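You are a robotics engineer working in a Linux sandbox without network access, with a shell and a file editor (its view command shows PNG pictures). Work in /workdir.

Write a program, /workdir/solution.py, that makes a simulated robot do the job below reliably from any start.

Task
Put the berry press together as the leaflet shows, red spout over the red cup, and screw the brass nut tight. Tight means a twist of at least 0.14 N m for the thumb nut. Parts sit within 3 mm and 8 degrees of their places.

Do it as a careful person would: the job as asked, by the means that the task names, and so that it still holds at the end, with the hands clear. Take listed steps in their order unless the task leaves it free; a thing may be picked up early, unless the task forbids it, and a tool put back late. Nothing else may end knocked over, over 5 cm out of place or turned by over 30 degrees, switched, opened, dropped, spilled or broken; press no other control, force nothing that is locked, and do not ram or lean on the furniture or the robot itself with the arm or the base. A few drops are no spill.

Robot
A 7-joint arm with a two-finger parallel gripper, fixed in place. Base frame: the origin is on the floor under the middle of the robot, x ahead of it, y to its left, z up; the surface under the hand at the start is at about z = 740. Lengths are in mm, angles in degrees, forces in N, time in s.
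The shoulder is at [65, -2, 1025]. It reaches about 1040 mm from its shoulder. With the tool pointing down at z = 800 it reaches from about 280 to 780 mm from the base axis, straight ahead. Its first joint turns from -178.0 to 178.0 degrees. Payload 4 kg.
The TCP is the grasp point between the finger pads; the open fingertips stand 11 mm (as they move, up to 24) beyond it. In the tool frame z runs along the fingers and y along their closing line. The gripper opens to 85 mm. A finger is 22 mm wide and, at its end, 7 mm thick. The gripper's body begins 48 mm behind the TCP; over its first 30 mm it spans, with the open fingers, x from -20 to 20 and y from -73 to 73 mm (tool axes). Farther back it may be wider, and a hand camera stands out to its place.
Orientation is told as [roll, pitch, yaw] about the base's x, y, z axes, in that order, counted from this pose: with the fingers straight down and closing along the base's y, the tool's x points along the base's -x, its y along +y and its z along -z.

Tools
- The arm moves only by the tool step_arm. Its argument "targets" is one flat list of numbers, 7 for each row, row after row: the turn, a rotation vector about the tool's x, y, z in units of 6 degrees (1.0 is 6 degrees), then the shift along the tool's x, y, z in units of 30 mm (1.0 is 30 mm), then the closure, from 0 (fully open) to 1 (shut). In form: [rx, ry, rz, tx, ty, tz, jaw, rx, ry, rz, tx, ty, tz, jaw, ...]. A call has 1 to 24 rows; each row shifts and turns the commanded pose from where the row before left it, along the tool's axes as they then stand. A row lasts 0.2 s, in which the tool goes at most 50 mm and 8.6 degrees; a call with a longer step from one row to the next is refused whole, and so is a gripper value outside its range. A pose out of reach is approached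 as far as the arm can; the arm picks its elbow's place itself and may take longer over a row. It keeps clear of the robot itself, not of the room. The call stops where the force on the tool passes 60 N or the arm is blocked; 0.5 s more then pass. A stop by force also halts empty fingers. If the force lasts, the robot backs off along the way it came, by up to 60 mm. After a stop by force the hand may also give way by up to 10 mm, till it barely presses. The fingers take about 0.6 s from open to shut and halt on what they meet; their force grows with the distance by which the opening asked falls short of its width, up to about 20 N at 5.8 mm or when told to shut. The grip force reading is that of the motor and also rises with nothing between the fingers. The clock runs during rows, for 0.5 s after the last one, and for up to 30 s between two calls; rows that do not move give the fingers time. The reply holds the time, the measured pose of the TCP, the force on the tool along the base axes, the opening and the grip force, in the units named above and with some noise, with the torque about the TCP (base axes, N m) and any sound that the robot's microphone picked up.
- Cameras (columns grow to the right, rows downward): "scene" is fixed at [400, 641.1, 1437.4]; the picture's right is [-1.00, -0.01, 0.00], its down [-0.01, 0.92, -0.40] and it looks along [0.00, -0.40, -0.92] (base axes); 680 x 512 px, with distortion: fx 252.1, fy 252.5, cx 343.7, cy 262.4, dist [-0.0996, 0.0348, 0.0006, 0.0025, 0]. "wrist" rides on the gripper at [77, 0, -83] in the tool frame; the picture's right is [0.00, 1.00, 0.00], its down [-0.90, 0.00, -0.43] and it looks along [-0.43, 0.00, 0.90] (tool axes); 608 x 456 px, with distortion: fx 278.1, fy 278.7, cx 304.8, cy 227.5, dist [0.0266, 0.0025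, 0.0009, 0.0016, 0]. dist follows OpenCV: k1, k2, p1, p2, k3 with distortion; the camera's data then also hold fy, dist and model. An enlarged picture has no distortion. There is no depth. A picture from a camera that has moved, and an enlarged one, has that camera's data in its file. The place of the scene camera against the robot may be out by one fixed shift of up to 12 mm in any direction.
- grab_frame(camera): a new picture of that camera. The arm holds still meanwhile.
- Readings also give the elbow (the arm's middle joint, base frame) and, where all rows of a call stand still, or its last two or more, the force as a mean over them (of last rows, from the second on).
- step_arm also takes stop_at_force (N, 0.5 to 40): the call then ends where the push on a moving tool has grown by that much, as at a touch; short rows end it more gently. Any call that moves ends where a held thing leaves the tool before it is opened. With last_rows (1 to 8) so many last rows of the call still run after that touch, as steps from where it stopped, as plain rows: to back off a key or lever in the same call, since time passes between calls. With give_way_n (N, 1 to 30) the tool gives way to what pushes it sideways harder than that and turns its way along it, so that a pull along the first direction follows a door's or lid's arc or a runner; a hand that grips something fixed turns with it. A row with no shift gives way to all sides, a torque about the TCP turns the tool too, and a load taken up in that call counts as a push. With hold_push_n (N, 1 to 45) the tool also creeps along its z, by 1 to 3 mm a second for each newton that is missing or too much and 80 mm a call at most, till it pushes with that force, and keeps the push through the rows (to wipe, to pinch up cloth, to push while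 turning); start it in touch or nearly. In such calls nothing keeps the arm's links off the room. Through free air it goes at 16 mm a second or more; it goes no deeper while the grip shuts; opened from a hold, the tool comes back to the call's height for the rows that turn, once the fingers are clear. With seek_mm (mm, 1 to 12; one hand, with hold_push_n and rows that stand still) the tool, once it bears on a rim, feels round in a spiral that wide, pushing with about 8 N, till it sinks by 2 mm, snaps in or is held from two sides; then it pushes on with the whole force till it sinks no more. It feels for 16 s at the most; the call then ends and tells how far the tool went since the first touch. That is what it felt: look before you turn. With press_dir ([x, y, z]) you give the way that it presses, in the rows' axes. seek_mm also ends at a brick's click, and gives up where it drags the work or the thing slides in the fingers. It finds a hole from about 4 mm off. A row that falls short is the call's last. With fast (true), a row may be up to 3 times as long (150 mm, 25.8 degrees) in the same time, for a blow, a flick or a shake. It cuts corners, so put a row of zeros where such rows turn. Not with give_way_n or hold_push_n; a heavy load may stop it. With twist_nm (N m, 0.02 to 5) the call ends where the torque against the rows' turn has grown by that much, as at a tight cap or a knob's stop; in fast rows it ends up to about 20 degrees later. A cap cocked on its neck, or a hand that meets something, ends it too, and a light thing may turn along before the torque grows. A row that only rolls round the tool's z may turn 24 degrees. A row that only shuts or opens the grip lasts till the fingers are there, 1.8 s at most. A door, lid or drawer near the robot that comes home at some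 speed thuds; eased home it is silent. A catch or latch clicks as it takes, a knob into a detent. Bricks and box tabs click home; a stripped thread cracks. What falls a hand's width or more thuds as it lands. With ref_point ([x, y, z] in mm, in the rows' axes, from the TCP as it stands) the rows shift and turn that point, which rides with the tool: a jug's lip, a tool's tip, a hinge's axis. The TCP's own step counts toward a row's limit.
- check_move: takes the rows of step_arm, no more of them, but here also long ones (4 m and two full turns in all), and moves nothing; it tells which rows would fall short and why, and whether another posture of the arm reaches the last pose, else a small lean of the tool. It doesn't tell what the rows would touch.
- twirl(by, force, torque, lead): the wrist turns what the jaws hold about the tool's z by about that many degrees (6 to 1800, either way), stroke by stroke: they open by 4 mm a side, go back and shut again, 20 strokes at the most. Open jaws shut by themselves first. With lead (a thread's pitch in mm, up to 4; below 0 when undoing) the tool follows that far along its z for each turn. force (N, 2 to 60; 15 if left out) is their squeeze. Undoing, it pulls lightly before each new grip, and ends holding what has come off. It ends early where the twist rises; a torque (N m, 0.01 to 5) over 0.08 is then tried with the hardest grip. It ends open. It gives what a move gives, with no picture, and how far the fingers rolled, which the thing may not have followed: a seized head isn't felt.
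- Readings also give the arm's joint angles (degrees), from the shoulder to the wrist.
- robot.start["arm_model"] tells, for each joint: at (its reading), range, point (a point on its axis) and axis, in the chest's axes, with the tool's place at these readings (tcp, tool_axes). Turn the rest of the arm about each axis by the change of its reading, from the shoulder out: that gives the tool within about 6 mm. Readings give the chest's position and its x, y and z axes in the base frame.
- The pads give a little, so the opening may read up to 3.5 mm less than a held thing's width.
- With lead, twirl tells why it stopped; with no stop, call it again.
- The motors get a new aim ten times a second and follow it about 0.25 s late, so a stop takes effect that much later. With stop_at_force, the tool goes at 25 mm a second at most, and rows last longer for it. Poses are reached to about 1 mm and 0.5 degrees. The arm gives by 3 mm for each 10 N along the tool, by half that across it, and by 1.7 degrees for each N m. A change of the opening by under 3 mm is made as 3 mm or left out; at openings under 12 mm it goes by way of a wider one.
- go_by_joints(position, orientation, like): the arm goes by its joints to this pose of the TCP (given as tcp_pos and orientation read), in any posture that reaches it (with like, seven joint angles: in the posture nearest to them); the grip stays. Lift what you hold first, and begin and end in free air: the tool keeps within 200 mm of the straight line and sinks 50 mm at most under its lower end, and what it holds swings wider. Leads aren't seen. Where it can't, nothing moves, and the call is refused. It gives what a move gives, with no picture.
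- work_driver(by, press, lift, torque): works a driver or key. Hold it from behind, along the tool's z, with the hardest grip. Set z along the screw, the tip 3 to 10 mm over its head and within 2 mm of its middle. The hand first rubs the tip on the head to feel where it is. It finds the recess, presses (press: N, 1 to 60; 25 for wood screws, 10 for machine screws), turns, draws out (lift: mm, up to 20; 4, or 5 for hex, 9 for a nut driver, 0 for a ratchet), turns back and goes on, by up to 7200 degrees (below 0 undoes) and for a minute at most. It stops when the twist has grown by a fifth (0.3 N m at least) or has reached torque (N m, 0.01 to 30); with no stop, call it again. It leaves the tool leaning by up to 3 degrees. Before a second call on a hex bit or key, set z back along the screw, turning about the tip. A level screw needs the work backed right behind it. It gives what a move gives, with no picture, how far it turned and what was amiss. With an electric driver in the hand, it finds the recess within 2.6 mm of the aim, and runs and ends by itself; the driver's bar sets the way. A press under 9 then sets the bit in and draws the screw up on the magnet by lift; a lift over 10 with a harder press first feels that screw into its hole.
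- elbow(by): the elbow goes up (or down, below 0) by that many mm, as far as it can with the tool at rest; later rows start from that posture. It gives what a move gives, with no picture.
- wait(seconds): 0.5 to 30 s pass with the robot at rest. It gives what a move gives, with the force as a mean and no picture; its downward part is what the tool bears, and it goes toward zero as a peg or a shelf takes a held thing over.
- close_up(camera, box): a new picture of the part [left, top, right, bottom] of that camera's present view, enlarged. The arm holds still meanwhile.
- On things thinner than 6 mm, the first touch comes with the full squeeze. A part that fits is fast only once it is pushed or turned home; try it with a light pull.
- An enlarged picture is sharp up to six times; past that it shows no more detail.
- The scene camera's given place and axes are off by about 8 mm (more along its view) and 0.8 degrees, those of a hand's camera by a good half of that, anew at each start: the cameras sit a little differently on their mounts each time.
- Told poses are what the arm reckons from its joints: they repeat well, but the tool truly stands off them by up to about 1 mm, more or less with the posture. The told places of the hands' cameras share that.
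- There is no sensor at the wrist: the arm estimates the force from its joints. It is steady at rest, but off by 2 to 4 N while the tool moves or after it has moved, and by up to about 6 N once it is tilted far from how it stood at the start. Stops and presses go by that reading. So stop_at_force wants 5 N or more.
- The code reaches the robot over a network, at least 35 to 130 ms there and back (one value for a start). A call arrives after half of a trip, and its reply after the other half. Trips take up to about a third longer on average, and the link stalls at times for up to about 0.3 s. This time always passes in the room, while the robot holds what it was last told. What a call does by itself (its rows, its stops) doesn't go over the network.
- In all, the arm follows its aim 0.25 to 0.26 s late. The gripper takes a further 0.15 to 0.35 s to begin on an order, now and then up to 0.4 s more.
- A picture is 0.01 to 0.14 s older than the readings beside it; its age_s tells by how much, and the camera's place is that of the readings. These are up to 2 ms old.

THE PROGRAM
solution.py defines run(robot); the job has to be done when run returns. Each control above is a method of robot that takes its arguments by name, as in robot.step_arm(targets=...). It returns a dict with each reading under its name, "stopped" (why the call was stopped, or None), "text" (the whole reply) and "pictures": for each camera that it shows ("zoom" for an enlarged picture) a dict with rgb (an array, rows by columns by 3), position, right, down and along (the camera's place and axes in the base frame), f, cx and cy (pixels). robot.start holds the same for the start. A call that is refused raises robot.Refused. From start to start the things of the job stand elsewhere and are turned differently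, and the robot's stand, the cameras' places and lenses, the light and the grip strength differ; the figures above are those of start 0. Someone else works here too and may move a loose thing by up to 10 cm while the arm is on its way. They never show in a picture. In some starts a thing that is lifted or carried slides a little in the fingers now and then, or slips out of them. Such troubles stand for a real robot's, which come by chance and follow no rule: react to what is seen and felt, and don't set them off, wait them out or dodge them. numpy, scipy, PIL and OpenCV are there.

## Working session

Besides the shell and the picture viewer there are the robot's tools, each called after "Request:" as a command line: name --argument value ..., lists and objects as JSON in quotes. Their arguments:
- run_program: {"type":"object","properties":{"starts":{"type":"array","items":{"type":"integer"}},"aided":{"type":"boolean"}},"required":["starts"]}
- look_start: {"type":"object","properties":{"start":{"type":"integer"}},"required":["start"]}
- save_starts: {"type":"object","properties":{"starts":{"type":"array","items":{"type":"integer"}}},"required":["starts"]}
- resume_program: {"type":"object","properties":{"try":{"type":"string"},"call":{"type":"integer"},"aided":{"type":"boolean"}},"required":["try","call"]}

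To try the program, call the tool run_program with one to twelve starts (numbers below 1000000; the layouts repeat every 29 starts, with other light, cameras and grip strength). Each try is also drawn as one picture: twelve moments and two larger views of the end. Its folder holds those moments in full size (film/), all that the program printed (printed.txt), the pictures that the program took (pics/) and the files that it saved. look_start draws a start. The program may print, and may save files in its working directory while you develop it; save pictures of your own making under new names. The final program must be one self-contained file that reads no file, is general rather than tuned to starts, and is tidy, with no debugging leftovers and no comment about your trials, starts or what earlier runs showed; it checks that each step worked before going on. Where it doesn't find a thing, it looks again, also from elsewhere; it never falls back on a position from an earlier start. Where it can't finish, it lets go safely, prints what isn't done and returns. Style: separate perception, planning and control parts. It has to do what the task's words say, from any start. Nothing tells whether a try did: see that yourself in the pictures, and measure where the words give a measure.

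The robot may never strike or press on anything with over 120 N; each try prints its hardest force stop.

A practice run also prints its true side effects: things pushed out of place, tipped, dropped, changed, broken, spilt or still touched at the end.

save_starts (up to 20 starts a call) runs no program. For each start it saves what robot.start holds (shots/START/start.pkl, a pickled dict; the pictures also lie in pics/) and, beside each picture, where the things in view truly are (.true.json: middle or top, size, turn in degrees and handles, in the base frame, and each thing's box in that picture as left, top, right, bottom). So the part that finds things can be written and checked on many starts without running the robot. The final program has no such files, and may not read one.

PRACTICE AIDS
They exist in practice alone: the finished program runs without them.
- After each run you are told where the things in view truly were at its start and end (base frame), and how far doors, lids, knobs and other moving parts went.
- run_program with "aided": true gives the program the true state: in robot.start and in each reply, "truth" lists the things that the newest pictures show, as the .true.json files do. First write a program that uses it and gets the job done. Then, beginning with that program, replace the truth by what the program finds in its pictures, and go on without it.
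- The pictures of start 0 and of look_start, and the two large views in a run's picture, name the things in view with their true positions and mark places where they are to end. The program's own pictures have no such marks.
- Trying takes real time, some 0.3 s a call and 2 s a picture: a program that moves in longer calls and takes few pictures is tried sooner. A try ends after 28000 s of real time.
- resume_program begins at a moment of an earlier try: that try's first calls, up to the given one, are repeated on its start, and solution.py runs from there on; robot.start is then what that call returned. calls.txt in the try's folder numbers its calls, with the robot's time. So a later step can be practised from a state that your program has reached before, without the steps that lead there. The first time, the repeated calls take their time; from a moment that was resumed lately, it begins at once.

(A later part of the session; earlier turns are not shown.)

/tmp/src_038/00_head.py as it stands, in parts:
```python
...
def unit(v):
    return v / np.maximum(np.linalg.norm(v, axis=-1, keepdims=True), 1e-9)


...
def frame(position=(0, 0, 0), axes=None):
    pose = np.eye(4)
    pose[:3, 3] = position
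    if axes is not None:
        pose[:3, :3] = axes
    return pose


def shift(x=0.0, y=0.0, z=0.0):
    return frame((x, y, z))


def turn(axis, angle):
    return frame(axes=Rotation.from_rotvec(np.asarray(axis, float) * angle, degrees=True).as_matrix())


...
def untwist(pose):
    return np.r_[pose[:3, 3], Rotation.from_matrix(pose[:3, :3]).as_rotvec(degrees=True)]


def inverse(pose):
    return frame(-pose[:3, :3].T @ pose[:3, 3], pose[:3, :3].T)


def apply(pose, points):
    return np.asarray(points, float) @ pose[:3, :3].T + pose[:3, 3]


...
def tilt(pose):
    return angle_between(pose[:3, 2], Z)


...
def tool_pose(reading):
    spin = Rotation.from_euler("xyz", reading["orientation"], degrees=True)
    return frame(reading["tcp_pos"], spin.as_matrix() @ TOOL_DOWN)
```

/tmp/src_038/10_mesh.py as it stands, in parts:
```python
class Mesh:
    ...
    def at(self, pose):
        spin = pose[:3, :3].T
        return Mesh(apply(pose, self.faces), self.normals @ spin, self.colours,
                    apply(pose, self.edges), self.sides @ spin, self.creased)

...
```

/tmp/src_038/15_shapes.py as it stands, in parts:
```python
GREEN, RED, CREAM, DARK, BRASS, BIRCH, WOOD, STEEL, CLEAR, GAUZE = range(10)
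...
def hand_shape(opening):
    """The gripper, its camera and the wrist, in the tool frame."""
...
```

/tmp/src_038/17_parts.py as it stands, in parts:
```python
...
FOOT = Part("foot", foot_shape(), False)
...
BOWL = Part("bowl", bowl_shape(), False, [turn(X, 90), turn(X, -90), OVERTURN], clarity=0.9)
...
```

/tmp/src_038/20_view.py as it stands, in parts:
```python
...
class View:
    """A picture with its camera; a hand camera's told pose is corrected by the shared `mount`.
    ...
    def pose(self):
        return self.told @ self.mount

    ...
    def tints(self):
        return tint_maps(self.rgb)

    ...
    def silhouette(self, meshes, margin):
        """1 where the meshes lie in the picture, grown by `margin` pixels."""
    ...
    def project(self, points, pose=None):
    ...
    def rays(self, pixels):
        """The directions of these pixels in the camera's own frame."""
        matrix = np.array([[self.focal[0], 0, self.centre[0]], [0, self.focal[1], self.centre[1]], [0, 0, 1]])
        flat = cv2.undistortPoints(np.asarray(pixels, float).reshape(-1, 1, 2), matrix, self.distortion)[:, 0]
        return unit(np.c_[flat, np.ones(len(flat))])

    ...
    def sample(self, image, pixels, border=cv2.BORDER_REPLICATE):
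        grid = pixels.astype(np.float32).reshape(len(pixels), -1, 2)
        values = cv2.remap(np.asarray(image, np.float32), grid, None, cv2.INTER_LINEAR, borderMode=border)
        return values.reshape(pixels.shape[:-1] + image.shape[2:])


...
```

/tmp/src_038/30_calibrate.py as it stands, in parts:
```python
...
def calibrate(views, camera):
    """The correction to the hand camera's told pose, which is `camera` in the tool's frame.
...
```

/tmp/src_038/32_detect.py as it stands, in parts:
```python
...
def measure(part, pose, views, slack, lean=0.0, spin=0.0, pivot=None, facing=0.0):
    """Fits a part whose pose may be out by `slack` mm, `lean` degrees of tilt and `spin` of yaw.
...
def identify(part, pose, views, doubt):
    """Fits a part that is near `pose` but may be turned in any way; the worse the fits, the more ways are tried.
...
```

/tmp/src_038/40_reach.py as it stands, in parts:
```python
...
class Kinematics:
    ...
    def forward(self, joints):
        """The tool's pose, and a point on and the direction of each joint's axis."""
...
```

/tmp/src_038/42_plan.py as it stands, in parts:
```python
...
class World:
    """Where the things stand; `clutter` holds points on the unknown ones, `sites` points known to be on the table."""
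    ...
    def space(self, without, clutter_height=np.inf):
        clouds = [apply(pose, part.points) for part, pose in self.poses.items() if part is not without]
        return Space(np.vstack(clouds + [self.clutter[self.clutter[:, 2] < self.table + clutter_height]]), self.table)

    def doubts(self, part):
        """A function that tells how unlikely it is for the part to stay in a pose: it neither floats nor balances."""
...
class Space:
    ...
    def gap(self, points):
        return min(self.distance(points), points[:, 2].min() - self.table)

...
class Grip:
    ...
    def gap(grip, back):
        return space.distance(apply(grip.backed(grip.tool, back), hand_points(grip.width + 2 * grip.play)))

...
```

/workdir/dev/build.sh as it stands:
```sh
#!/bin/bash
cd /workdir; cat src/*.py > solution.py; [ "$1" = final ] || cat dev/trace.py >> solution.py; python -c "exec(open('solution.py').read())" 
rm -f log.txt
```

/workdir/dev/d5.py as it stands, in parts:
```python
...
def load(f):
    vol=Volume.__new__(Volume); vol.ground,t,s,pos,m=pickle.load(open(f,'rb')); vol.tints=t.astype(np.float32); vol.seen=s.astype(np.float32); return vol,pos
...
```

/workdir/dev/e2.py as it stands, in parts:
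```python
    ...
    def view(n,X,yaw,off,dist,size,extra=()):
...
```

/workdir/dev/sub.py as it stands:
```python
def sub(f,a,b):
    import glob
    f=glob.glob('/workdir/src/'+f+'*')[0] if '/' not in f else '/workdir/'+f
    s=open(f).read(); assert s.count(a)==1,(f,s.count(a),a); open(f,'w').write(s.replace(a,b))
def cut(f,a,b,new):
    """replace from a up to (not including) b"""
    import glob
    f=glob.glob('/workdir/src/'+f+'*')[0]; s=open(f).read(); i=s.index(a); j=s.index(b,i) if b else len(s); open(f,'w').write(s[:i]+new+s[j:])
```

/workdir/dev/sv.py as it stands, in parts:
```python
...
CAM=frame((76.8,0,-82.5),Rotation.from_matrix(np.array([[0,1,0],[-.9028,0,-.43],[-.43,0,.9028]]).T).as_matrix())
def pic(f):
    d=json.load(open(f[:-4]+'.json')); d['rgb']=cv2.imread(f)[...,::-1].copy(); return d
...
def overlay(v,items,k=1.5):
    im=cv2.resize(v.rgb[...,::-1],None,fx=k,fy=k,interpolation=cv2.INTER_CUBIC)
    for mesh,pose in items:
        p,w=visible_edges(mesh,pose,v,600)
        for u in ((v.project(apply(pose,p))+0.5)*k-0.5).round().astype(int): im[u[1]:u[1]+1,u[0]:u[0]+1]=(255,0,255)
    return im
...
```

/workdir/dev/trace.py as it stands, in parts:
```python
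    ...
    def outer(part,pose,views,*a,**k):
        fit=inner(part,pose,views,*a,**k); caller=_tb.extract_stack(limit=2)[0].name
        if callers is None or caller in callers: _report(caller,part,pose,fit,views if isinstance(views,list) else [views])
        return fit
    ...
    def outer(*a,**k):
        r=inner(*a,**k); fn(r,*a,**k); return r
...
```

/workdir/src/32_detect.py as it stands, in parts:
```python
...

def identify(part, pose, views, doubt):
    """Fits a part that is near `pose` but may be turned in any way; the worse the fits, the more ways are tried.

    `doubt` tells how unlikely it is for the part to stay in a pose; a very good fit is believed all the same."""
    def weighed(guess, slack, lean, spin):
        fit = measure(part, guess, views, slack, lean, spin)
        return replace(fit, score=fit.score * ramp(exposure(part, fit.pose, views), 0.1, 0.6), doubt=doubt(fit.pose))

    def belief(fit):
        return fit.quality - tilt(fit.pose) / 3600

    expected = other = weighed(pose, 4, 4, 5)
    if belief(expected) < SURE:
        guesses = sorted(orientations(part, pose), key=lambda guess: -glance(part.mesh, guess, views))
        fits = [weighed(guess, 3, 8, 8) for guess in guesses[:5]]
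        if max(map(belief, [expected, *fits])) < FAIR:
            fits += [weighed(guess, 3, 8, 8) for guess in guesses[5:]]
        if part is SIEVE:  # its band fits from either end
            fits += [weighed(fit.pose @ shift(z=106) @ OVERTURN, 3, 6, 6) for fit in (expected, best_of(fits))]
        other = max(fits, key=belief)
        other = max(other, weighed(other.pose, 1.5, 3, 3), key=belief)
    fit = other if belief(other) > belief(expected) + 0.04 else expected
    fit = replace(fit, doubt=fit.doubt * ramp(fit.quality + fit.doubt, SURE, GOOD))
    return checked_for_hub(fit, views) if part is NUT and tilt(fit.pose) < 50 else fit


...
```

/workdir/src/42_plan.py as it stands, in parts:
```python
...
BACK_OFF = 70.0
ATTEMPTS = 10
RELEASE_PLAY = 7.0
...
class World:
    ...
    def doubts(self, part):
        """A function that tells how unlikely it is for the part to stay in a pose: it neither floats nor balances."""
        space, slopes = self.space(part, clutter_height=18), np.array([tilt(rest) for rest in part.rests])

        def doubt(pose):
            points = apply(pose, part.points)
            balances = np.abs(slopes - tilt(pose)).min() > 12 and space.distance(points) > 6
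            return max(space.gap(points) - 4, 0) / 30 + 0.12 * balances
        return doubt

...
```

```bash
cd /workdir; cat > /tmp/a23.py <<'E'
exec(open('/workdir/dev/sv.py').read())
R='/workdir/runs/038_start23/pics/'
mount=np.eye(4); vs=[]
for n in (9,13,17,21,25,29,33,37,40,44)[2:]:
    v=View(pic(R+f'{n:03d}_wrist.png'),mount); v.tool=v.told@inverse(CAM); v.screens=[hand_shape(85)[0].at(v.tool)]; vs.append(v)
mount[:]=calibrate(vs,CAM); print(untwist(mount).round(2))
pickle.dump(mount,open('/tmp/m23.pkl','wb'))
def V(n,op=85):
    v=View(pic(R+f'{n:03d}_zoom.png'),mount); v.tool=v.told@inverse(CAM); v.screens=[hand_shape(op)[0].at(v.tool)]; return v
w=World(740.); w.poses[FOOT]=shift(419,593,740)@turn(Z,-44)
ims=[]
def desc(f): 
    p=f.pose; return f"q{f.quality:.2f} s{f.score:.2f} c{f.colour:.2f} mid{apply(p,BOWL.middle).round()} tilt{tilt(p):.0f} xaxis{p[:3,0].round(2)} low {apply(p,BOWL.points)[:,2].min():.1f}"
for a,b,guess in ((276,280,shift(240,503,740)),(411,414,shift(240,503,740))):
    views=[V(a),V(b)]
    # triangulate middle
    A=[];B=[]
    for v in views:
        d=v.pose[:3,:3]@v.rays([v.size/2])[0]; P=np.eye(3)-np.outer(d,d); A.append(P); B.append(P@v.pose[:3,3])
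    m=np.linalg.lstsq(np.vstack(A),np.hstack(B),rcond=None)[0]; print(m.round())
    g=frame(m-BOWL.middle)
    f=identify(BOWL,g,views,w.doubts(BOWL)); print(desc(f))
    ims+= [overlay(v,[(BOWL.mesh,f.pose)],1) for v in views]
    best=f
    for y in range(0,360,20):
        p=frame(apply(f.pose,(0,0,33)),(f.pose@turn(Z,y))[:3,:3])@shift(z=-33)
        h=measure(BOWL,p,views,3,8,8); print('  ',y,desc(h))
        if h.quality>best.quality: best=h
    ims+= [overlay(v,[(BOWL.mesh,best.pose)],1) for v in views]
cv2.imwrite('/workdir/view/a.jpg',np.vstack([np.hstack(ims[:4]),np.hstack(ims[4:])])[::1,::1])
E
time python /tmp/a23.py; grep -n "def bowl_shape" -A14 src/15_shapes.py
```

```text
[ 1.83 -1.39 -5.75 -0.56  0.16  0.29]
[246. 502. 787.]
q0.82 s0.87 c0.79 mid[239. 504. 786.] tilt90 xaxis[ 0.22 -0.38  0.9 ] low 705.4
   0 q0.82 s0.88 c0.75 mid[240. 503. 786.] tilt90 xaxis[ 0.05 -0.1   0.99] low 697.4
   20 q0.82 s0.88 c0.76 mid[240. 503. 786.] tilt90 xaxis[ 0.05 -0.09  0.99] low 697.3
   40 q0.82 s0.88 c0.75 mid[240. 503. 786.] tilt90 xaxis[ 0.06 -0.1   0.99] low 697.4
   60 q0.78 s0.83 c0.75 mid[240. 503. 786.] tilt90 xaxis[-0.06  0.09  0.99] low 697.4
   80 q0.70 s0.75 c0.76 mid[240. 503. 786.] tilt90 xaxis[-0.25  0.42  0.87] low 707.0
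   100 q0.69 s0.74 c0.75 mid[240. 502. 788.] tilt90 xaxis[-0.49  0.83 -0.26] low 740.7
   120 q0.76 s0.81 c0.77 mid[240. 502. 788.] tilt90 xaxis[-0.43  0.73 -0.53] low 737.8
   140 q0.79 s0.84 c0.79 mid[240. 502. 788.] tilt90 xaxis[-0.32  0.54 -0.77] low 717.6
   160 q0.82 s0.86 c0.82 mid[240. 503. 788.] tilt90 xaxis[-0.24  0.41 -0.88] low 708.9
   180 q0.83 s0.87 c0.83 mid[240. 503. 788.] tilt90 xaxis[-0.21  0.36 -0.91] low 706.3
   200 q0.84 s0.87 c0.88 mid[240. 503. 789.] tilt90 xaxis[-0.07  0.12 -0.99] low 700.0
   220 q0.84 s0.86 c0.90 mid[240. 503. 789.] tilt90 xaxis[-0.05  0.1  -0.99] low 699.8
   240 q0.79 s0.82 c0.84 mid[240. 503. 789.] tilt90 xaxis[ 0.06 -0.09 -0.99] low 700.1
   260 q0.70 s0.74 c0.82 mid[239. 504. 788.] tilt90 xaxis[ 0.25 -0.41 -0.88] low 709.5
   280 q0.73 s0.76 c0.88 mid[239. 504. 787.] tilt90 xaxis[ 0.5  -0.84  0.21] low 740.8
   300 q0.80 s0.83 c0.86 mid[239. 504. 786.] tilt90 xaxis[ 0.39 -0.66  0.64] low 726.2
   320 q0.81 s0.85 c0.81 mid[239. 504. 786.] tilt90 xaxis[ 0.31 -0.52  0.8 ] low 713.4
   340 q0.81 s0.87 c0.76 mid[240. 503. 786.] tilt90 xaxis[ 0.13 -0.22  0.97] low 699.7
[245. 499. 828.]
q0.03 s0.40 c0.72 mid[241. 500. 811.] tilt90 xaxis[ 0.51 -0.85 -0.16] low 764.6
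   0 q0.37 s0.40 c0.72 mid[241. 500. 811.] tilt90 xaxis[ 0.51 -0.85 -0.17] low 764.5
   20 q0.45 s0.47 c0.90 mid[239. 503. 793.] tilt90 xaxis[ 0.48 -0.8   0.37] low 746.6
   40 q0.67 s0.71 c0.81 mid[239. 504. 787.] tilt90 xaxis[ 0.3  -0.5   0.81] low 713.1
   60 q0.72 s0.76 c0.81 mid[239. 503. 786.] tilt90 xaxis[ 0.32 -0.54  0.78] low 715.1
   80 q0.40 s0.43 c0.73 mid[243. 496. 799.] tilt90 xaxis[ 0.3  -0.48  0.83] low 723.9
   100 q0.38 s0.42 c0.70 mid[241. 500. 802.] tilt90 xaxis[ 0.02 -0.02  1.  ] low 712.6
   120 q0.67 s0.72 c0.76 mid[239. 503. 787.] tilt90 xaxis[ 0.05 -0.07  1.  ] low 698.0
   140 q0.70 s0.75 c0.76 mid[240. 503. 786.] tilt90 xaxis[-0.14  0.23  0.96] low 699.8
   160 q0.66 s0.71 c0.75 mid[240. 502. 786.] tilt90 xaxis[-0.28  0.47  0.84] low 709.5
   180 q0.55 s0.59 c0.75 mid[241. 501. 788.] tilt90 xaxis[-0.5   0.84 -0.22] low 741.7
   200 q0.64 s0.68 c0.77 mid[240. 502. 789.] tilt90 xaxis[-0.45  0.74 -0.51] low 740.1
   220 q0.37 s0.41 c0.69 mid[242. 498. 813.] tilt90 xaxis[-0.33  0.53 -0.78] low 741.3
   240 q0.48 s0.52 c0.77 mid[240. 501. 793.] tilt90 xaxis[-0.43  0.7  -0.57] low 739.7
   260 q0.57 s0.61 c0.78 mid[241. 501. 790.] tilt90 xaxis[-0.32  0.52 -0.79] low 717.7
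   280 q0.67 s0.69 c0.88 mid[240. 503. 790.] tilt90 xaxis[-0.06  0.09 -0.99] low 701.1
   300 q0.39 s0.42 c0.77 mid[242. 499. 811.] tilt90 xaxis[-0.06  0.09 -0.99] low 722.5
   320 q0.38 s0.41 c0.75 mid[241. 499. 811.] tilt90 xaxis[ 0.09 -0.16 -0.98] low 723.6
   340 q0.68 s0.71 c0.85 mid[239. 504. 787.] tilt90 xaxis[ 0.51 -0.85 -0.16] low 740.5
27:def bowl_shape():
28-    """The red spout points along x."""
29-    body = lathe([(4.6, 16), (4.6, 12), (41, 12), (41, 0), (46.5, 0), (46.5, 15), (46.3, 66.4), (43.9, 66.4),
30-                  (42.9, 16), (4.6, 16), (4.6, 12)], [CREAM] * 5 + [CLEAR] * 3 + [CREAM] * 2)
31-    return body + pipe([(44, 27), (74, 21), (84, 11)], 6, RED) + pipe([(-44, 30), (-76, 23), (-83, 13)], 9.3, CREAM)
32-
33-
34-def sieve_shape():
35-    return lathe([(4.8, 3), (4.8, 0), (20.2, 0), (21.2, 3), (40, 38), (42.2, 38), (42.2, 68), (39.7, 68), (39.7, 38),
36-                  (18.8, 3), (4.8, 3), (4.8, 0)], [RED] * 3 + [GAUZE] + [RED] * 4 + [GAUZE] + [RED] * 2)
37-
38-
39-def square_shape():
40-    """The auger's driving end, in the auger's frame."""
41-    return loft([rectangle(7, 7, 93), rectangle(7, 7, 106), rectangle(5.8, 5.8, 108), rectangle(0, 0, 108)], STEEL)
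real	1m25.131s
user	1m23.910s
sys	0m2.675s
```

```bash
cd /workdir; cat > /tmp/b23.py <<'E'
exec(open('/workdir/dev/sv.py').read())
R='/workdir/runs/038_start23/pics/'
mount=pickle.load(open('/tmp/m23.pkl','rb'))
def V(n,op=85):
    v=View(pic(R+f'{n:03d}_zoom.png'),mount); v.tool=v.told@inverse(CAM); v.screens=[hand_shape(op)[0].at(v.tool)]; return v
def desc(f): 
    p=f.pose; return f"q{f.quality:.2f} s{f.score:.2f} c{f.colour:.2f} mid{apply(p,(0,0,33)).round()} tilt{tilt(p):.0f} xaxis{p[:3,0].round(2)} z{p[:3,2].round(2)} low {apply(p,BOWL.points)[:,2].min():.1f}"
views=[V(276),V(280)]
x=unit(np.array([0.51,-0.86,0])); z=np.array([-.86,-.51,0]); z=unit(z-x*(x@z))
base=frame((239.5,503.5,786.5),np.c_[x,np.cross(z,x),z])
best=None;ims=[]
for s in range(-50,51,5):
    p=base@turn(Z,s)@shift(z=-33.2)
    h=measure(BOWL,p,views,1.5,1,1); print(s,desc(h))
    if 0.35<h.pose[2,0]<0.55 and (best is None or h.quality>best.quality): best=h
ims=[overlay(v,[(BOWL.mesh,best.pose)],1.4) for v in views]
cv2.imwrite('/workdir/view/a.jpg',np.hstack(ims))
E
time python /tmp/b23.py
```

```text
-50 q0.68 s0.72 c0.79 mid[240. 503. 787.] tilt90 xaxis[ 0.33 -0.56 -0.76] z[-0.86 -0.51 -0.  ] low 718.9
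-45 q0.67 s0.72 c0.78 mid[240. 503. 787.] tilt90 xaxis[ 0.35 -0.59 -0.73] z[-0.86 -0.51 -0.  ] low 722.0
-40 q0.66 s0.70 c0.80 mid[240. 503. 787.] tilt90 xaxis[ 0.41 -0.68 -0.61] z[-0.86 -0.51 -0.  ] low 731.8
-35 q0.66 s0.70 c0.81 mid[240. 503. 787.] tilt90 xaxis[ 0.43 -0.71 -0.56] z[-0.86 -0.51 -0.  ] low 735.9
-30 q0.66 s0.69 c0.80 mid[240. 503. 787.] tilt90 xaxis[ 0.45 -0.75 -0.48] z[-0.86 -0.51 -0.  ] low 740.7
-25 q0.67 s0.71 c0.81 mid[240. 503. 787.] tilt90 xaxis[ 0.48 -0.8  -0.36] z[-0.86 -0.51 -0.  ] low 740.7
-20 q0.67 s0.71 c0.83 mid[240. 503. 787.] tilt90 xaxis[ 0.49 -0.82 -0.29] z[-0.86 -0.51 -0.  ] low 740.8
-15 q0.67 s0.71 c0.83 mid[240. 503. 787.] tilt90 xaxis[ 0.49 -0.82 -0.28] z[-0.86 -0.51 -0.  ] low 740.8
-10 q0.68 s0.72 c0.82 mid[240. 503. 787.] tilt90 xaxis[ 0.51 -0.85 -0.15] z[-0.86 -0.51 -0.  ] low 740.9
-5 q0.69 s0.73 c0.82 mid[240. 503. 787.] tilt90 xaxis[ 0.51 -0.85 -0.1 ] z[-0.86 -0.51 -0.  ] low 740.7
0 q0.69 s0.73 c0.82 mid[240. 503. 787.] tilt90 xaxis[ 0.51 -0.86 -0.  ] z[-0.86 -0.51 -0.  ] low 740.8
5 q0.72 s0.75 c0.86 mid[240. 503. 787.] tilt90 xaxis[ 0.51 -0.86  0.09] z[-0.86 -0.51 -0.  ] low 740.9
10 q0.74 s0.76 c0.88 mid[240. 503. 787.] tilt90 xaxis[ 0.5  -0.84  0.21] z[-0.86 -0.51 -0.  ] low 740.8
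15 q0.75 s0.76 c0.90 mid[240. 503. 787.] tilt90 xaxis[ 0.49 -0.83  0.26] z[-0.86 -0.51 -0.  ] low 740.8
20 q0.77 s0.78 c0.93 mid[240. 503. 787.] tilt90 xaxis[ 0.48 -0.8   0.37] z[-0.86 -0.51 -0.  ] low 740.8
25 q0.79 s0.80 c0.95 mid[240. 503. 787.] tilt90 xaxis[ 0.46 -0.77  0.44] z[-0.86 -0.51 -0.  ] low 740.8
30 q0.80 s0.81 c0.95 mid[240. 503. 787.] tilt90 xaxis[ 0.46 -0.77  0.45] z[-0.86 -0.51 -0.  ] low 740.8
35 q0.81 s0.82 c0.93 mid[240. 503. 787.] tilt90 xaxis[ 0.42 -0.71  0.56] z[-0.86 -0.51 -0.  ] low 732.9
40 q0.80 s0.83 c0.85 mid[240. 503. 787.] tilt90 xaxis[ 0.39 -0.65  0.65] z[-0.86 -0.51 -0.  ] low 725.2
45 q0.80 s0.84 c0.85 mid[240. 503. 787.] tilt90 xaxis[ 0.38 -0.64  0.67] z[-0.86 -0.51 -0.  ] low 724.0
50 q0.80 s0.84 c0.83 mid[240. 503. 787.] tilt90 xaxis[ 0.32 -0.55  0.77] z[-0.86 -0.51 -0.  ] low 715.6
real	0m4.860s
user	0m4.996s
sys	0m0.149s
```

View /workdir/view/a.jpg

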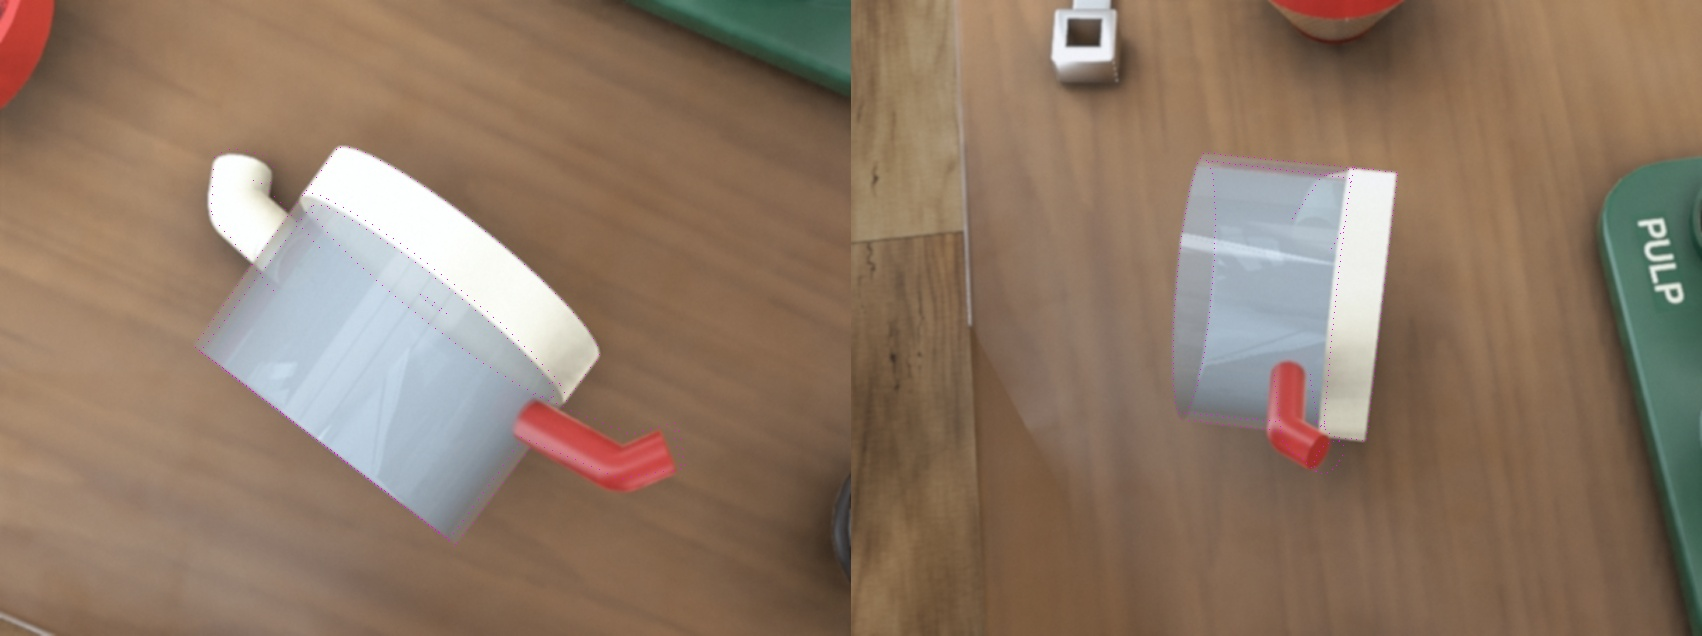

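```bash
cd /workdir; cat > /tmp/e.py <<'E'
exec(open('/workdir/dev/sub.py').read())
sub('32','''def identify(part, pose, views, doubt):''','''def rolled_to_spout(pose, views):
    """A lying bowl's edges fit best with the spouts hidden; so it is rolled to where the red one covers most red."""
    poses = np.array([pose @ turn(Z, yaw) for yaw in range(0, 360, 2)])
    poses = poses[np.abs(poses[:, 2, 0]) < 0.52]  # any further, and a spout would be in the table
    spout = BOWL.points[BOWL.mesh.colours[BOWL.point_faces] == RED]
    points = np.array([apply(other, spout) for other in poses])
    redness = sum(view.sample(view.tints[..., RED], view.project(points), cv2.BORDER_CONSTANT) for view in views)
    return measure(BOWL, poses[np.argmax(redness.sum(axis=1))], views, 1.5, 1, 1)


def identify(part, pose, views, doubt):''')
sub('32','''        fit = measure(part, guess, views, slack, lean, spin)
        return replace(''','''        fit = measure(part, guess, views, slack, lean, spin)
        if part is BOWL and abs(fit.pose[2, 2]) < 0.5:
            fit = rolled_to_spout(fit.pose, views)
        return replace(''')
sub('42','''tells how unlikely it is for the part to stay in a pose: it neither floats nor balances."""''','''tells how unlikely a pose is for the part, which doesn't float, sink in or balance."""''')
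sub('42','max(space.gap(points) - 4, 0) / 30','max(abs(space.gap(points)) - 4, 0) / 30')
sub('42','ATTEMPTS = 10','ATTEMPTS = 18')
E
python /tmp/e.py; dev/build.sh; cat > /tmp/c23.py <<'E'
exec(open('/workdir/dev/sv.py').read())
R='/workdir/runs/038_start23/pics/'
mount=pickle.load(open('/tmp/m23.pkl','rb'))
def V(n,op=85):
    v=View(pic(R+f'{n:03d}_zoom.png'),mount); v.tool=v.told@inverse(CAM); v.screens=[hand_shape(op)[0].at(v.tool)]; return v
def desc(f): 
    p=f.pose; return f"q{f.quality:.2f} s{f.score:.2f} c{f.colour:.2f} d{f.doubt:.2f} mid{apply(p,(0,0,33)).round()} tilt{tilt(p):.0f} xaxis{p[:3,0].round(2)} z{p[:3,2].round(2)} low {apply(p,BOWL.points)[:,2].min():.1f}"
w=World(740.); w.poses[FOOT]=shift(419,593,740)@turn(Z,-44)
from multiprocessing import Pool
def job(a):
    ns,g=a; views=[V(n) for n in ns]
    if g is None:
        A=[];B=[]
        for v in views:
            d=v.pose[:3,:3]@v.rays([v.size/2])[0]; P=np.eye(3)-np.outer(d,d); A.append(P); B.append(P@v.pose[:3,3])
        m=np.linalg.lstsq(np.vstack(A),np.hstack(B),rcond=None)[0]; m[2]=786
    else: m=np.array(g)
    t=time.time(); f=identify(BOWL,frame(m-BOWL.middle),views,w.doubts(BOWL)); print(ns,m.round(),desc(f),round(time.time()-t))
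    return np.hstack([overlay(v,[(BOWL.mesh,f.pose)],1) for v in views[:2]])
G=(240,503,786)
with Pool(4) as p: ims=p.map(job,[((236,239),None),((244,248),None),((276,280),G),((294,297),G),((311,314),G),((411,414),G)])
cv2.imwrite('/workdir/view/a.jpg',cv2.resize(np.vstack([np.hstack(ims[i:i+2]) for i in (0,2,4)]),None,fx=.8,fy=.8))
E
nproc; time python /tmp/c23.py; grep -c . runs/038_start23/calls.txt; grep -n "close_up" runs/038_start23/calls.txt | awk '{printf "%s@%s ",$1,$2}' | sed 's/[0-9]*://g' | cut -c1-900
```

```text
2
(244, 248) [188. 745. 786.] q0.70 s0.71 c0.94 d0.00 mid[183. 737. 787.] tilt90 xaxis[0.59 0.7  0.41] z[ 0.76 -0.65  0.  ] low 740.7 16
(276, 280) [240 503 786] q0.80 s0.81 c0.95 d0.00 mid[240. 503. 787.] tilt90 xaxis[ 0.46 -0.77  0.45] z[-0.86 -0.51 -0.  ] low 740.8 16
(236, 239) [178. 744. 786.] q0.73 s0.75 c0.92 d0.00 mid[183. 738. 787.] tilt90 xaxis[0.6  0.71 0.38] z[ 0.76 -0.65  0.01] low 739.9 13
(311, 314) [240 503 786] q0.76 s0.77 c0.95 d0.00 mid[240. 503. 787.] tilt90 xaxis[ 0.46 -0.77  0.43] z[-0.86 -0.51  0.  ] low 740.7 9
(294, 297) [240 503 786] q0.76 s0.77 c0.95 d0.00 mid[240. 503. 787.] tilt90 xaxis[ 0.46 -0.76  0.46] z[-0.86 -0.51  0.  ] low 740.6 14
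(411, 414) [240 503 786] q0.76 s0.77 c0.95 d0.00 mid[240. 503. 787.] tilt90 xaxis[ 0.46 -0.76  0.45] z[-0.86 -0.51  0.01] low 740.4 8
517
37@116.5 40@123.3 43@129.8 46@134.5 51@142.3 53@144.1 59@152.2 62@156.9 74@196.8 77@202.1 83@218.3 85@220.1 89@226.0 93@231.9 96@235.3 98@236.9 106@249.6 109@256.1 112@263.1 115@271.6 120@279.2 122@281.0 126@286.9 130@293.9 133@297.1 135@298.5 143@311.1 146@318.2 150@326.5 153@332.3 159@349.4 161@351.1 165@356.4 173@370.0 176@376.4 179@383.5 182@390.6 186@398.9 189@404.6 203@480.2 206@486.4 210@502.9 214@512.3 220@540.6 222@542.5 226@548.4 230@557.6 240@578.9 243@587.0 249@609.1 256@620.9 259@629.0 265@651.5 272@663.3 275@671.4 281@718.3 288@734.7 291@739.0 303@804.9 306@813.0 312@834.2 319@845.7 322@853.7 328@875.6 335@887.0 338@895.0 350@967.2 353@975.3 359@996.9 366@1008.6 369@1016.8 375@1058.8 377@1060.7 381@1066.1 385@1077.2 386@1077.5 389@1081.8 391@1083.5 393@1089.1 396@1092.0 398@1093.5 401@1096.4 403@1097.7 406@1100.8 408@1102.0 411@1104.9 413@1106.2 416@1109.1 418@1110.6 421@11
real	0m22.662s
user	0m43.104s
sys	0m1.109s
```

View /workdir/view/a.jpg

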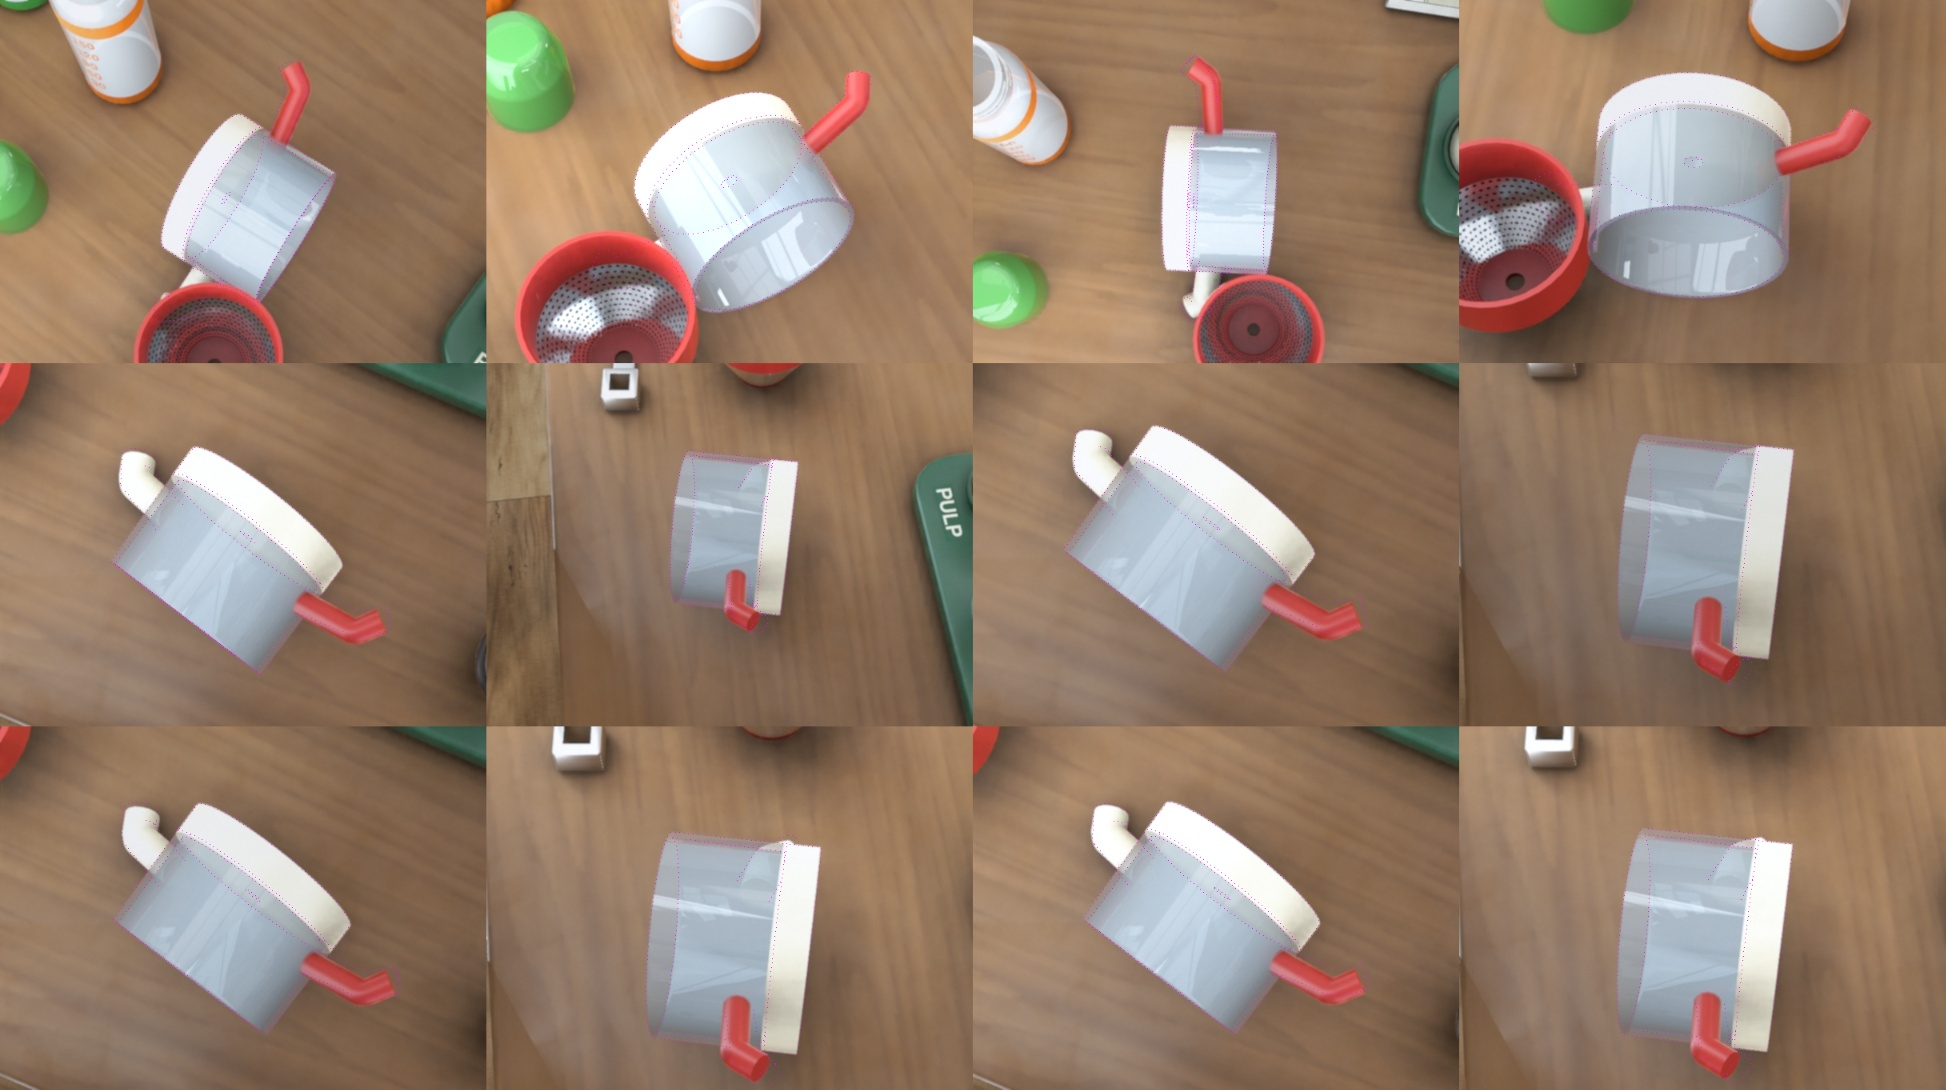

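```bash
cd /workdir; cat > /tmp/e.py <<'E'
exec(open('/workdir/dev/sub.py').read())
cut('32','def rolled_to_spout','def identify','''def rolled_to_spout(fit, views):
    """A lying bowl's edges fit best with the spouts hidden; so it is rolled to where the red one covers most red."""
    poses = np.array([fit.pose @ turn(Z, yaw) for yaw in range(0, 360, 2)])
    poses = poses[np.abs(poses[:, 2, 0]) < 0.52]  # any further, and a spout would be in the table
    spouts = np.array([apply(pose, BOWL.points[BOWL.mesh.colours[BOWL.point_faces] == RED]) for pose in poses])
    redness = sum(view.sample(view.tints[..., RED] * (1 - view.silhouette(view.screens, 2)), view.project(spouts),
                              cv2.BORDER_CONSTANT) for view in views)
    rolled = measure(BOWL, poses[np.argmax(redness.sum(axis=1))], views, 1.5, 1, 1)
    return replace(rolled, score=max(rolled.score, fit.score))


''')
sub('32','rolled_to_spout(fit.pose, views)','rolled_to_spout(fit, views)')
E
python /tmp/e.py; dev/build.sh; python /tmp/c23.py; sed -n 163,173p runs/038_start23/calls.txt
```

```text
(236, 239) [178. 744. 786.] q0.73 s0.75 c0.92 d0.00 mid[183. 738. 787.] tilt90 xaxis[0.6  0.71 0.38] z[ 0.76 -0.65  0.01] low 739.9 18
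(244, 248) [188. 745. 786.] q0.70 s0.71 c0.94 d0.00 mid[183. 737. 787.] tilt90 xaxis[0.59 0.7  0.41] z[ 0.76 -0.65  0.  ] low 740.7 13
(311, 314) [240 503 786] q0.78 s0.79 c0.95 d0.00 mid[240. 503. 787.] tilt90 xaxis[ 0.46 -0.77  0.43] z[-0.86 -0.51  0.  ] low 740.7 9
(276, 280) [240 503 786] q0.85 s0.86 c0.95 d0.00 mid[240. 503. 787.] tilt90 xaxis[ 0.46 -0.78  0.43] z[-0.86 -0.51 -0.  ] low 740.8 14
(411, 414) [240 503 786] q0.78 s0.79 c0.95 d0.00 mid[240. 503. 787.] tilt90 xaxis[ 0.46 -0.76  0.45] z[-0.86 -0.51  0.01] low 740.4 9
163 354.1 s step_arm
164 356.4 s step_arm
165 356.4 s close_up
166 359.2 s step_arm
167 360.0 s step_arm
168 360.9 s step_arm
169 363.1 s step_arm
170 364.6 s step_arm
171 368.8 s go_by_joints
172 369.9 s step_arm
173 370.0 s close_up
```

Request:
resume_program --try "038_start23" --call 173 --aided true

```text
start 23: the program ran to its end; ended at 370 s after 0 calls; force stops 0; side effects: none; picture: runs/039_start23/film.png
truly, at the start (base frame, mm): berry press foot middle [419.0, 593.0, 854.0], turned -44.0 degrees; pulp cup middle [277.0, 531.0, 769.0], turned 94.0 degrees; juice cup middle [325.0, 311.0, 769.0], turned 152.0 degrees; press bowl middle [288.0, 834.0, 773.0], turned -154.0 degrees; cone sieve middle [155.0, 658.0, 774.0], turned 86.0 degrees; auger middle [366.0, 399.0, 794.0], turned -64.0 degrees; hopper middle [567.0, 403.0, 755.0], turned -2.0 degrees; berry press crank middle [58.0, 597.0, 762.0], turned 128.0 degrees; thumb nut middle [417.0, 204.0, 749.0], turned 165.0 degrees; drying board middle [479.0, 263.0, 763.0], turned -45.0 degrees; egg box lid middle [630.0, -35.0, 814.0], turned to -0.0 degrees (shut 0.0, open 150.0); egg box middle [629.0, -35.0, 773.0], turned 145.0 degrees
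truly, at the end (base frame, mm): berry press foot middle [419.0, 593.0, 854.0], turned -44.0 degrees; pulp cup middle [356.0, 655.0, 785.0], turned 99.0 degrees; juice cup middle [485.0, 531.0, 785.0], turned 123.0 degrees; press bowl middle [181.0, 736.0, 786.0], turned 50.0 degrees; cone sieve middle [148.0, 650.0, 774.0], turned 96.0 degrees; auger middle [366.0, 399.0, 794.0], turned -64.0 degrees; hopper middle [567.0, 403.0, 755.0], turned -2.0 degrees; berry press crank middle [58.0, 597.0, 762.0], turned 128.0 degrees; leaflet middle [577.0, 694.0, 873.0], turned -46.0 degrees; drying board middle [479.0, 263.0, 763.0], turned -45.0 degrees
truly, parts that move: egg box lid turns from 0 (shut) to 150 (open) degrees: -0 at the start, -0 to -0 on the way, -0 at the end
Traceback (most recent call last):
  File "solution.py", line 2201, in run
    try: _run(robot)
         ~~~~^^^^^^^
  File "solution.py", line 2110, in run
    scout = Scout(arm, world)
  File "solution.py", line 1722, in __init__
    self.arm, self.reach, self.world, self.eyes = arm, arm.reach, world, Eyes(arm)
                                                                         ~~~~^^^^^
  File "solution.py", line 1684, in __init__
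    self.lens = View(arm.robot.start["pictures"]["wrist"], self.mount)
                     ~~~~~~~~~~~~~~~~~~~~~~~~~~~^^^^^^^^^
KeyError: 'wrist'

None 1
```

```bash
cd /workdir; grep grab_frame runs/038_start23/calls.txt | awk '$1>150' | head -4
```

```text
192 440.3 s grab_frame
195 446.2 s grab_frame
199 457.0 s grab_frame
294 772.8 s grab_frame
```

Request:
resume_program --try "038_start23" --call 192 --aided true

```text
start 23: the program ran to its end; ended at 443 s after 2 calls; force stops 0; side effects: none; picture: runs/040_start23/film.png
truly, at the start (base frame, mm): berry press foot middle [419.0, 593.0, 854.0], turned -44.0 degrees; pulp cup middle [277.0, 531.0, 769.0], turned 94.0 degrees; juice cup middle [325.0, 311.0, 769.0], turned 152.0 degrees; press bowl middle [288.0, 834.0, 773.0], turned -154.0 degrees; cone sieve middle [155.0, 658.0, 774.0], turned 86.0 degrees; auger middle [366.0, 399.0, 794.0], turned -64.0 degrees; hopper middle [567.0, 403.0, 755.0], turned -2.0 degrees; berry press crank middle [58.0, 597.0, 762.0], turned 128.0 degrees; thumb nut middle [417.0, 204.0, 749.0], turned 165.0 degrees; drying board middle [479.0, 263.0, 763.0], turned -45.0 degrees; egg box lid middle [630.0, -35.0, 814.0], turned to -0.0 degrees (shut 0.0, open 150.0); egg box middle [629.0, -35.0, 773.0], turned 145.0 degrees
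truly, at the end (base frame, mm): berry press foot middle [419.0, 593.0, 854.0], turned -44.0 degrees; pulp cup middle [356.0, 655.0, 785.0], turned 99.0 degrees; juice cup middle [485.0, 531.0, 785.0], turned 123.0 degrees; press bowl middle [181.0, 736.0, 786.0], turned 50.0 degrees; cone sieve middle [148.0, 650.0, 774.0], turned 96.0 degrees; auger middle [366.0, 399.0, 794.0], turned -64.0 degrees; hopper middle [567.0, 403.0, 755.0], turned -2.0 degrees; berry press crank middle [58.0, 597.0, 762.0], turned 128.0 degrees; thumb nut middle [417.0, 204.0, 749.0], turned 165.0 degrees; orange feeding bottle middle [110.0, 866.0, 799.0], turned -45.0 degrees; green hood middle [21.0, 785.0, 765.0], turned -45.0 degrees; leaflet middle [577.0, 694.0, 873.0], turned -46.0 degrees; green feeding bottle middle [46.0, 944.0, 799.0], turned -45.0 degrees
truly, parts that move: egg box lid turns from 0 (shut) to 150 (open) degrees: -0 at the start, -0 to -0 on the way, -0 at the end
Not done: the press's foot is nowhere to be seen. Still to fit: pulp cup, juice cup, bowl, sieve, auger, hopper, crank, nut; the nut is not known to be tight.
["the arm can't reach there", "the arm can't reach there", "the arm can't reach there", "the arm can't reach there"] 2
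```

```bash
cd /workdir; cat runs/040_start23/log.txt; cat src/40_reach.py; ls runs/040_start23 runs/040_start23/pics
```

```text
[440] MISHAP the arm can't reach there
[440] MISHAP the arm can't reach there
[440] MISHAP the arm can't reach there
[440] MISHAP the arm can't reach there


# ======================================================================================
# Planning
# ======================================================================================

def hand(facing, lean=0.0, side=0.0):
    """A downward tool with its camera towards the bearing `facing`, leaning back from there by `lean`."""
    return turn(Z, facing + 180) @ frame(axes=TOOL_DOWN) @ turn(X, side) @ turn(Y, lean)


class Kinematics:
    """The arm's reach, with its elbow up and its wrist unwound."""

    MARGINS = np.array([15, 8, 0, 14, 40, 6, 20])
    MAST_LIMIT = 82.0

    def __init__(self, start):
        model = start["arm_model"]
        chest = frame(start["chest position"], np.array(start["chest axes"], float).T)
        self.rest = np.array(model["at"], float)
        self.low, self.high = np.array(model["range"], float).T + (self.MARGINS, -self.MARGINS)
        self.high[0] = min(self.high[0], self.MAST_LIMIT)
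        self.points = apply(chest, model["point"])
        self.axes = unit(np.array(model["axis"], float) @ chest[:3, :3].T)
        self.tool = tool_pose(start)
        self.column = frame(self.points[0] * (1, 1, 0))

    def forward(self, joints):
        """The tool's pose, and a point on and the direction of each joint's axis."""
        spins = Rotation.from_rotvec(self.axes * np.radians(joints - self.rest)[:, None]).as_matrix()
        pose, points, axes = np.eye(4), [], []
        for point, axis, spin in zip(self.points, self.axes, spins):
            points.append(apply(pose, point))
            axes.append(pose[:3, :3] @ axis)
            pose = pose @ frame(point - spin @ point, spin)
        return pose @ self.tool, np.array(points), np.array(axes)

    def posture(self, tool, joints=None):
        """Joint angles that reach the pose with some travel to spare, or None.

        They are the plain ones, or else those into which the arm comes from `joints`. The elbow swivels
        out of the way where the first joint would take it into the robot's own mast."""
        freedom = np.array([1, 1, 0.1 if joints is None else 1, 1, 1, 1, 1])
        if joints is None:
            joints = np.array([min(self.bearing(tool @ shift(z=-300)), self.high[0]), 30, 0, 70, 0, 60, 0], float)
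            spin = Rotation.from_matrix((inverse(self.forward(joints)[0]) @ tool)[:3, :3]).as_quat()
            joints[6] = -wrap(2 * np.degrees(np.arctan2(spin[2], spin[3])))
        for _ in range(30):
            pose, points, axes = self.forward(joints)
            error = np.r_[(tool - pose)[:3, 3], 300 * Rotation.from_matrix((tool @ inverse(pose))[:3, :3]).as_rotvec()]
            if np.linalg.norm(error) < 0.5:
                return None if self.grazes_mast(joints) else joints
            slopes = np.vstack([np.cross(axes, pose[:3, 3] - points).T, 300 * axes.T])
            for weights in (freedom, np.array([0, 1, 1, 1, 1, 1, 1])):
                weighted = slopes * weights ** 2
                step = weighted.T @ np.linalg.solve(weighted @ slopes.T + 50 * np.eye(6), error)
                if joints[0] < self.high[0] or step[0] < 0:
                    break
            joints = np.clip(joints + np.degrees(step) * min(1, 0.5 / np.abs(step).max()), self.low, self.high)
        return None

    @staticmethod
    def grazes_mast(joints):
        """Whether the forearm points far to the left from an elbow that is still beside the robot's mast."""
        return joints[0] - joints[2] > 102 and joints[1] < 20

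    @staticmethod
    def cramp(joints):
        """A cost for an elbow that is swivelled far, and for a wrist so straight that small moves whirl its joints."""
        return max(abs(joints[2]) - 30, 0) / 5 + max(26 - abs(joints[5]), 0) / 2

    def track(self, poses, joints=None):
        """The joint angles after following the poses in turn, or None if the arm gets stuck on the way."""
        for pose in poses:
            joints = self.posture(pose, joints)
            if joints is None:
                break
        return joints

    def swing(self, start, goal):
        """The tool's poses on the even move of the joints between two postures."""
        count = int(np.abs(goal - start).max() / 2.5) + 2
        return [self.forward(joints)[0] for joints in np.linspace(start, goal, count)]

    def bearing(self, pose):
        return bearing((pose - self.column)[:3, 3])

    def radius(self, pose):
        return float(np.linalg.norm((pose - self.column)[:2, 3]))

    def polar(self, angle, radius, z):
        return self.column @ turn(Z, angle) @ shift(radius, 0, z)

    def overhead(self, pose, z):
        """The pose raised to at least z, and drawn in, pushed out or righted as far as reach demands."""
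        raised = at_height(pose, max(z, pose[2, 3]))
        eased = (frame(-pull * heading(self.bearing(pose))) @ between(raised, aligned(raised, -Z), share)
                 for share, pull in itertools.product((0, 0.35, 0.7), (0, 25, 50, 80, 120, 170, -40, -80)))
        return next((pose for pose in eased if self.posture(pose) is not None), raised)

    def strain(self, tools):
        """A cheap estimate of how awkward poses are; infinite where they are out of the question."""
        def bearings(vectors):
            return np.degrees(np.arctan2(vectors[..., 1], vectors[..., 0]))

        ahead, along, place = tools[..., :3, 0], tools[..., :3, 2], tools[..., :3, 3] - self.points[1]
        turned, wrist = wrap(bearings(ahead + 0.5 * along) - bearings(place)), place - 310 * along
        stretch, aside = np.linalg.norm(wrist, axis=-1), np.linalg.norm(wrist[..., :2], axis=-1)
        cost = 2 * (turned / 90) ** 2 + np.maximum(stretch - 690, 0) / 12 + np.maximum(320 - aside, 0) / 20 \
            + np.maximum(bearings(wrist) - self.high[0], 0) / 8
        return np.where((along[..., 2] > 0.15) | (stretch > 732) | (aside < 230), np.inf, cost)
runs/040_start23:
calls.txt
film
film.png
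log.txt
pics
printed.txt
solution.py

runs/040_start23/pics:
226_wrist.json
226_wrist.png
```

```bash
cd /workdir; cat > /tmp/e.py <<'E'
exec(open('/workdir/dev/sub.py').read())
sub('40','''        self.tool = tool_pose(start)
''','''        self.tool = np.eye(4)
        self.tool = inverse(self.forward(np.array(start["joint angles"], float))[0]) @ tool_pose(start)
''')
E
python /tmp/e.py; dev/build.sh; python - <<'E'
import pickle,glob,numpy as np
for f in sorted(glob.glob('/workdir/shots/*/start.pkl'))[:6]:
    s=pickle.load(open(f,'rb')); print(np.round(np.array(s['arm_model']['at'])-s['joint angles'],2))
E
```

```text
[ 0.05 -0.05  0.   -0.03  0.02 -0.04 -0.05]
[ 0.03  0.05  0.02  0.03 -0.04 -0.05  0.01]
[-0.05  0.04 -0.03 -0.02  0.02 -0.02  0.01]
[-0.01  0.02  0.04 -0.03 -0.01  0.02 -0.04]
[-0.01  0.    0.01  0.02  0.03  0.05  0.03]
[ 0.01  0.    0.03  0.01  0.01 -0.04  0.02]
```

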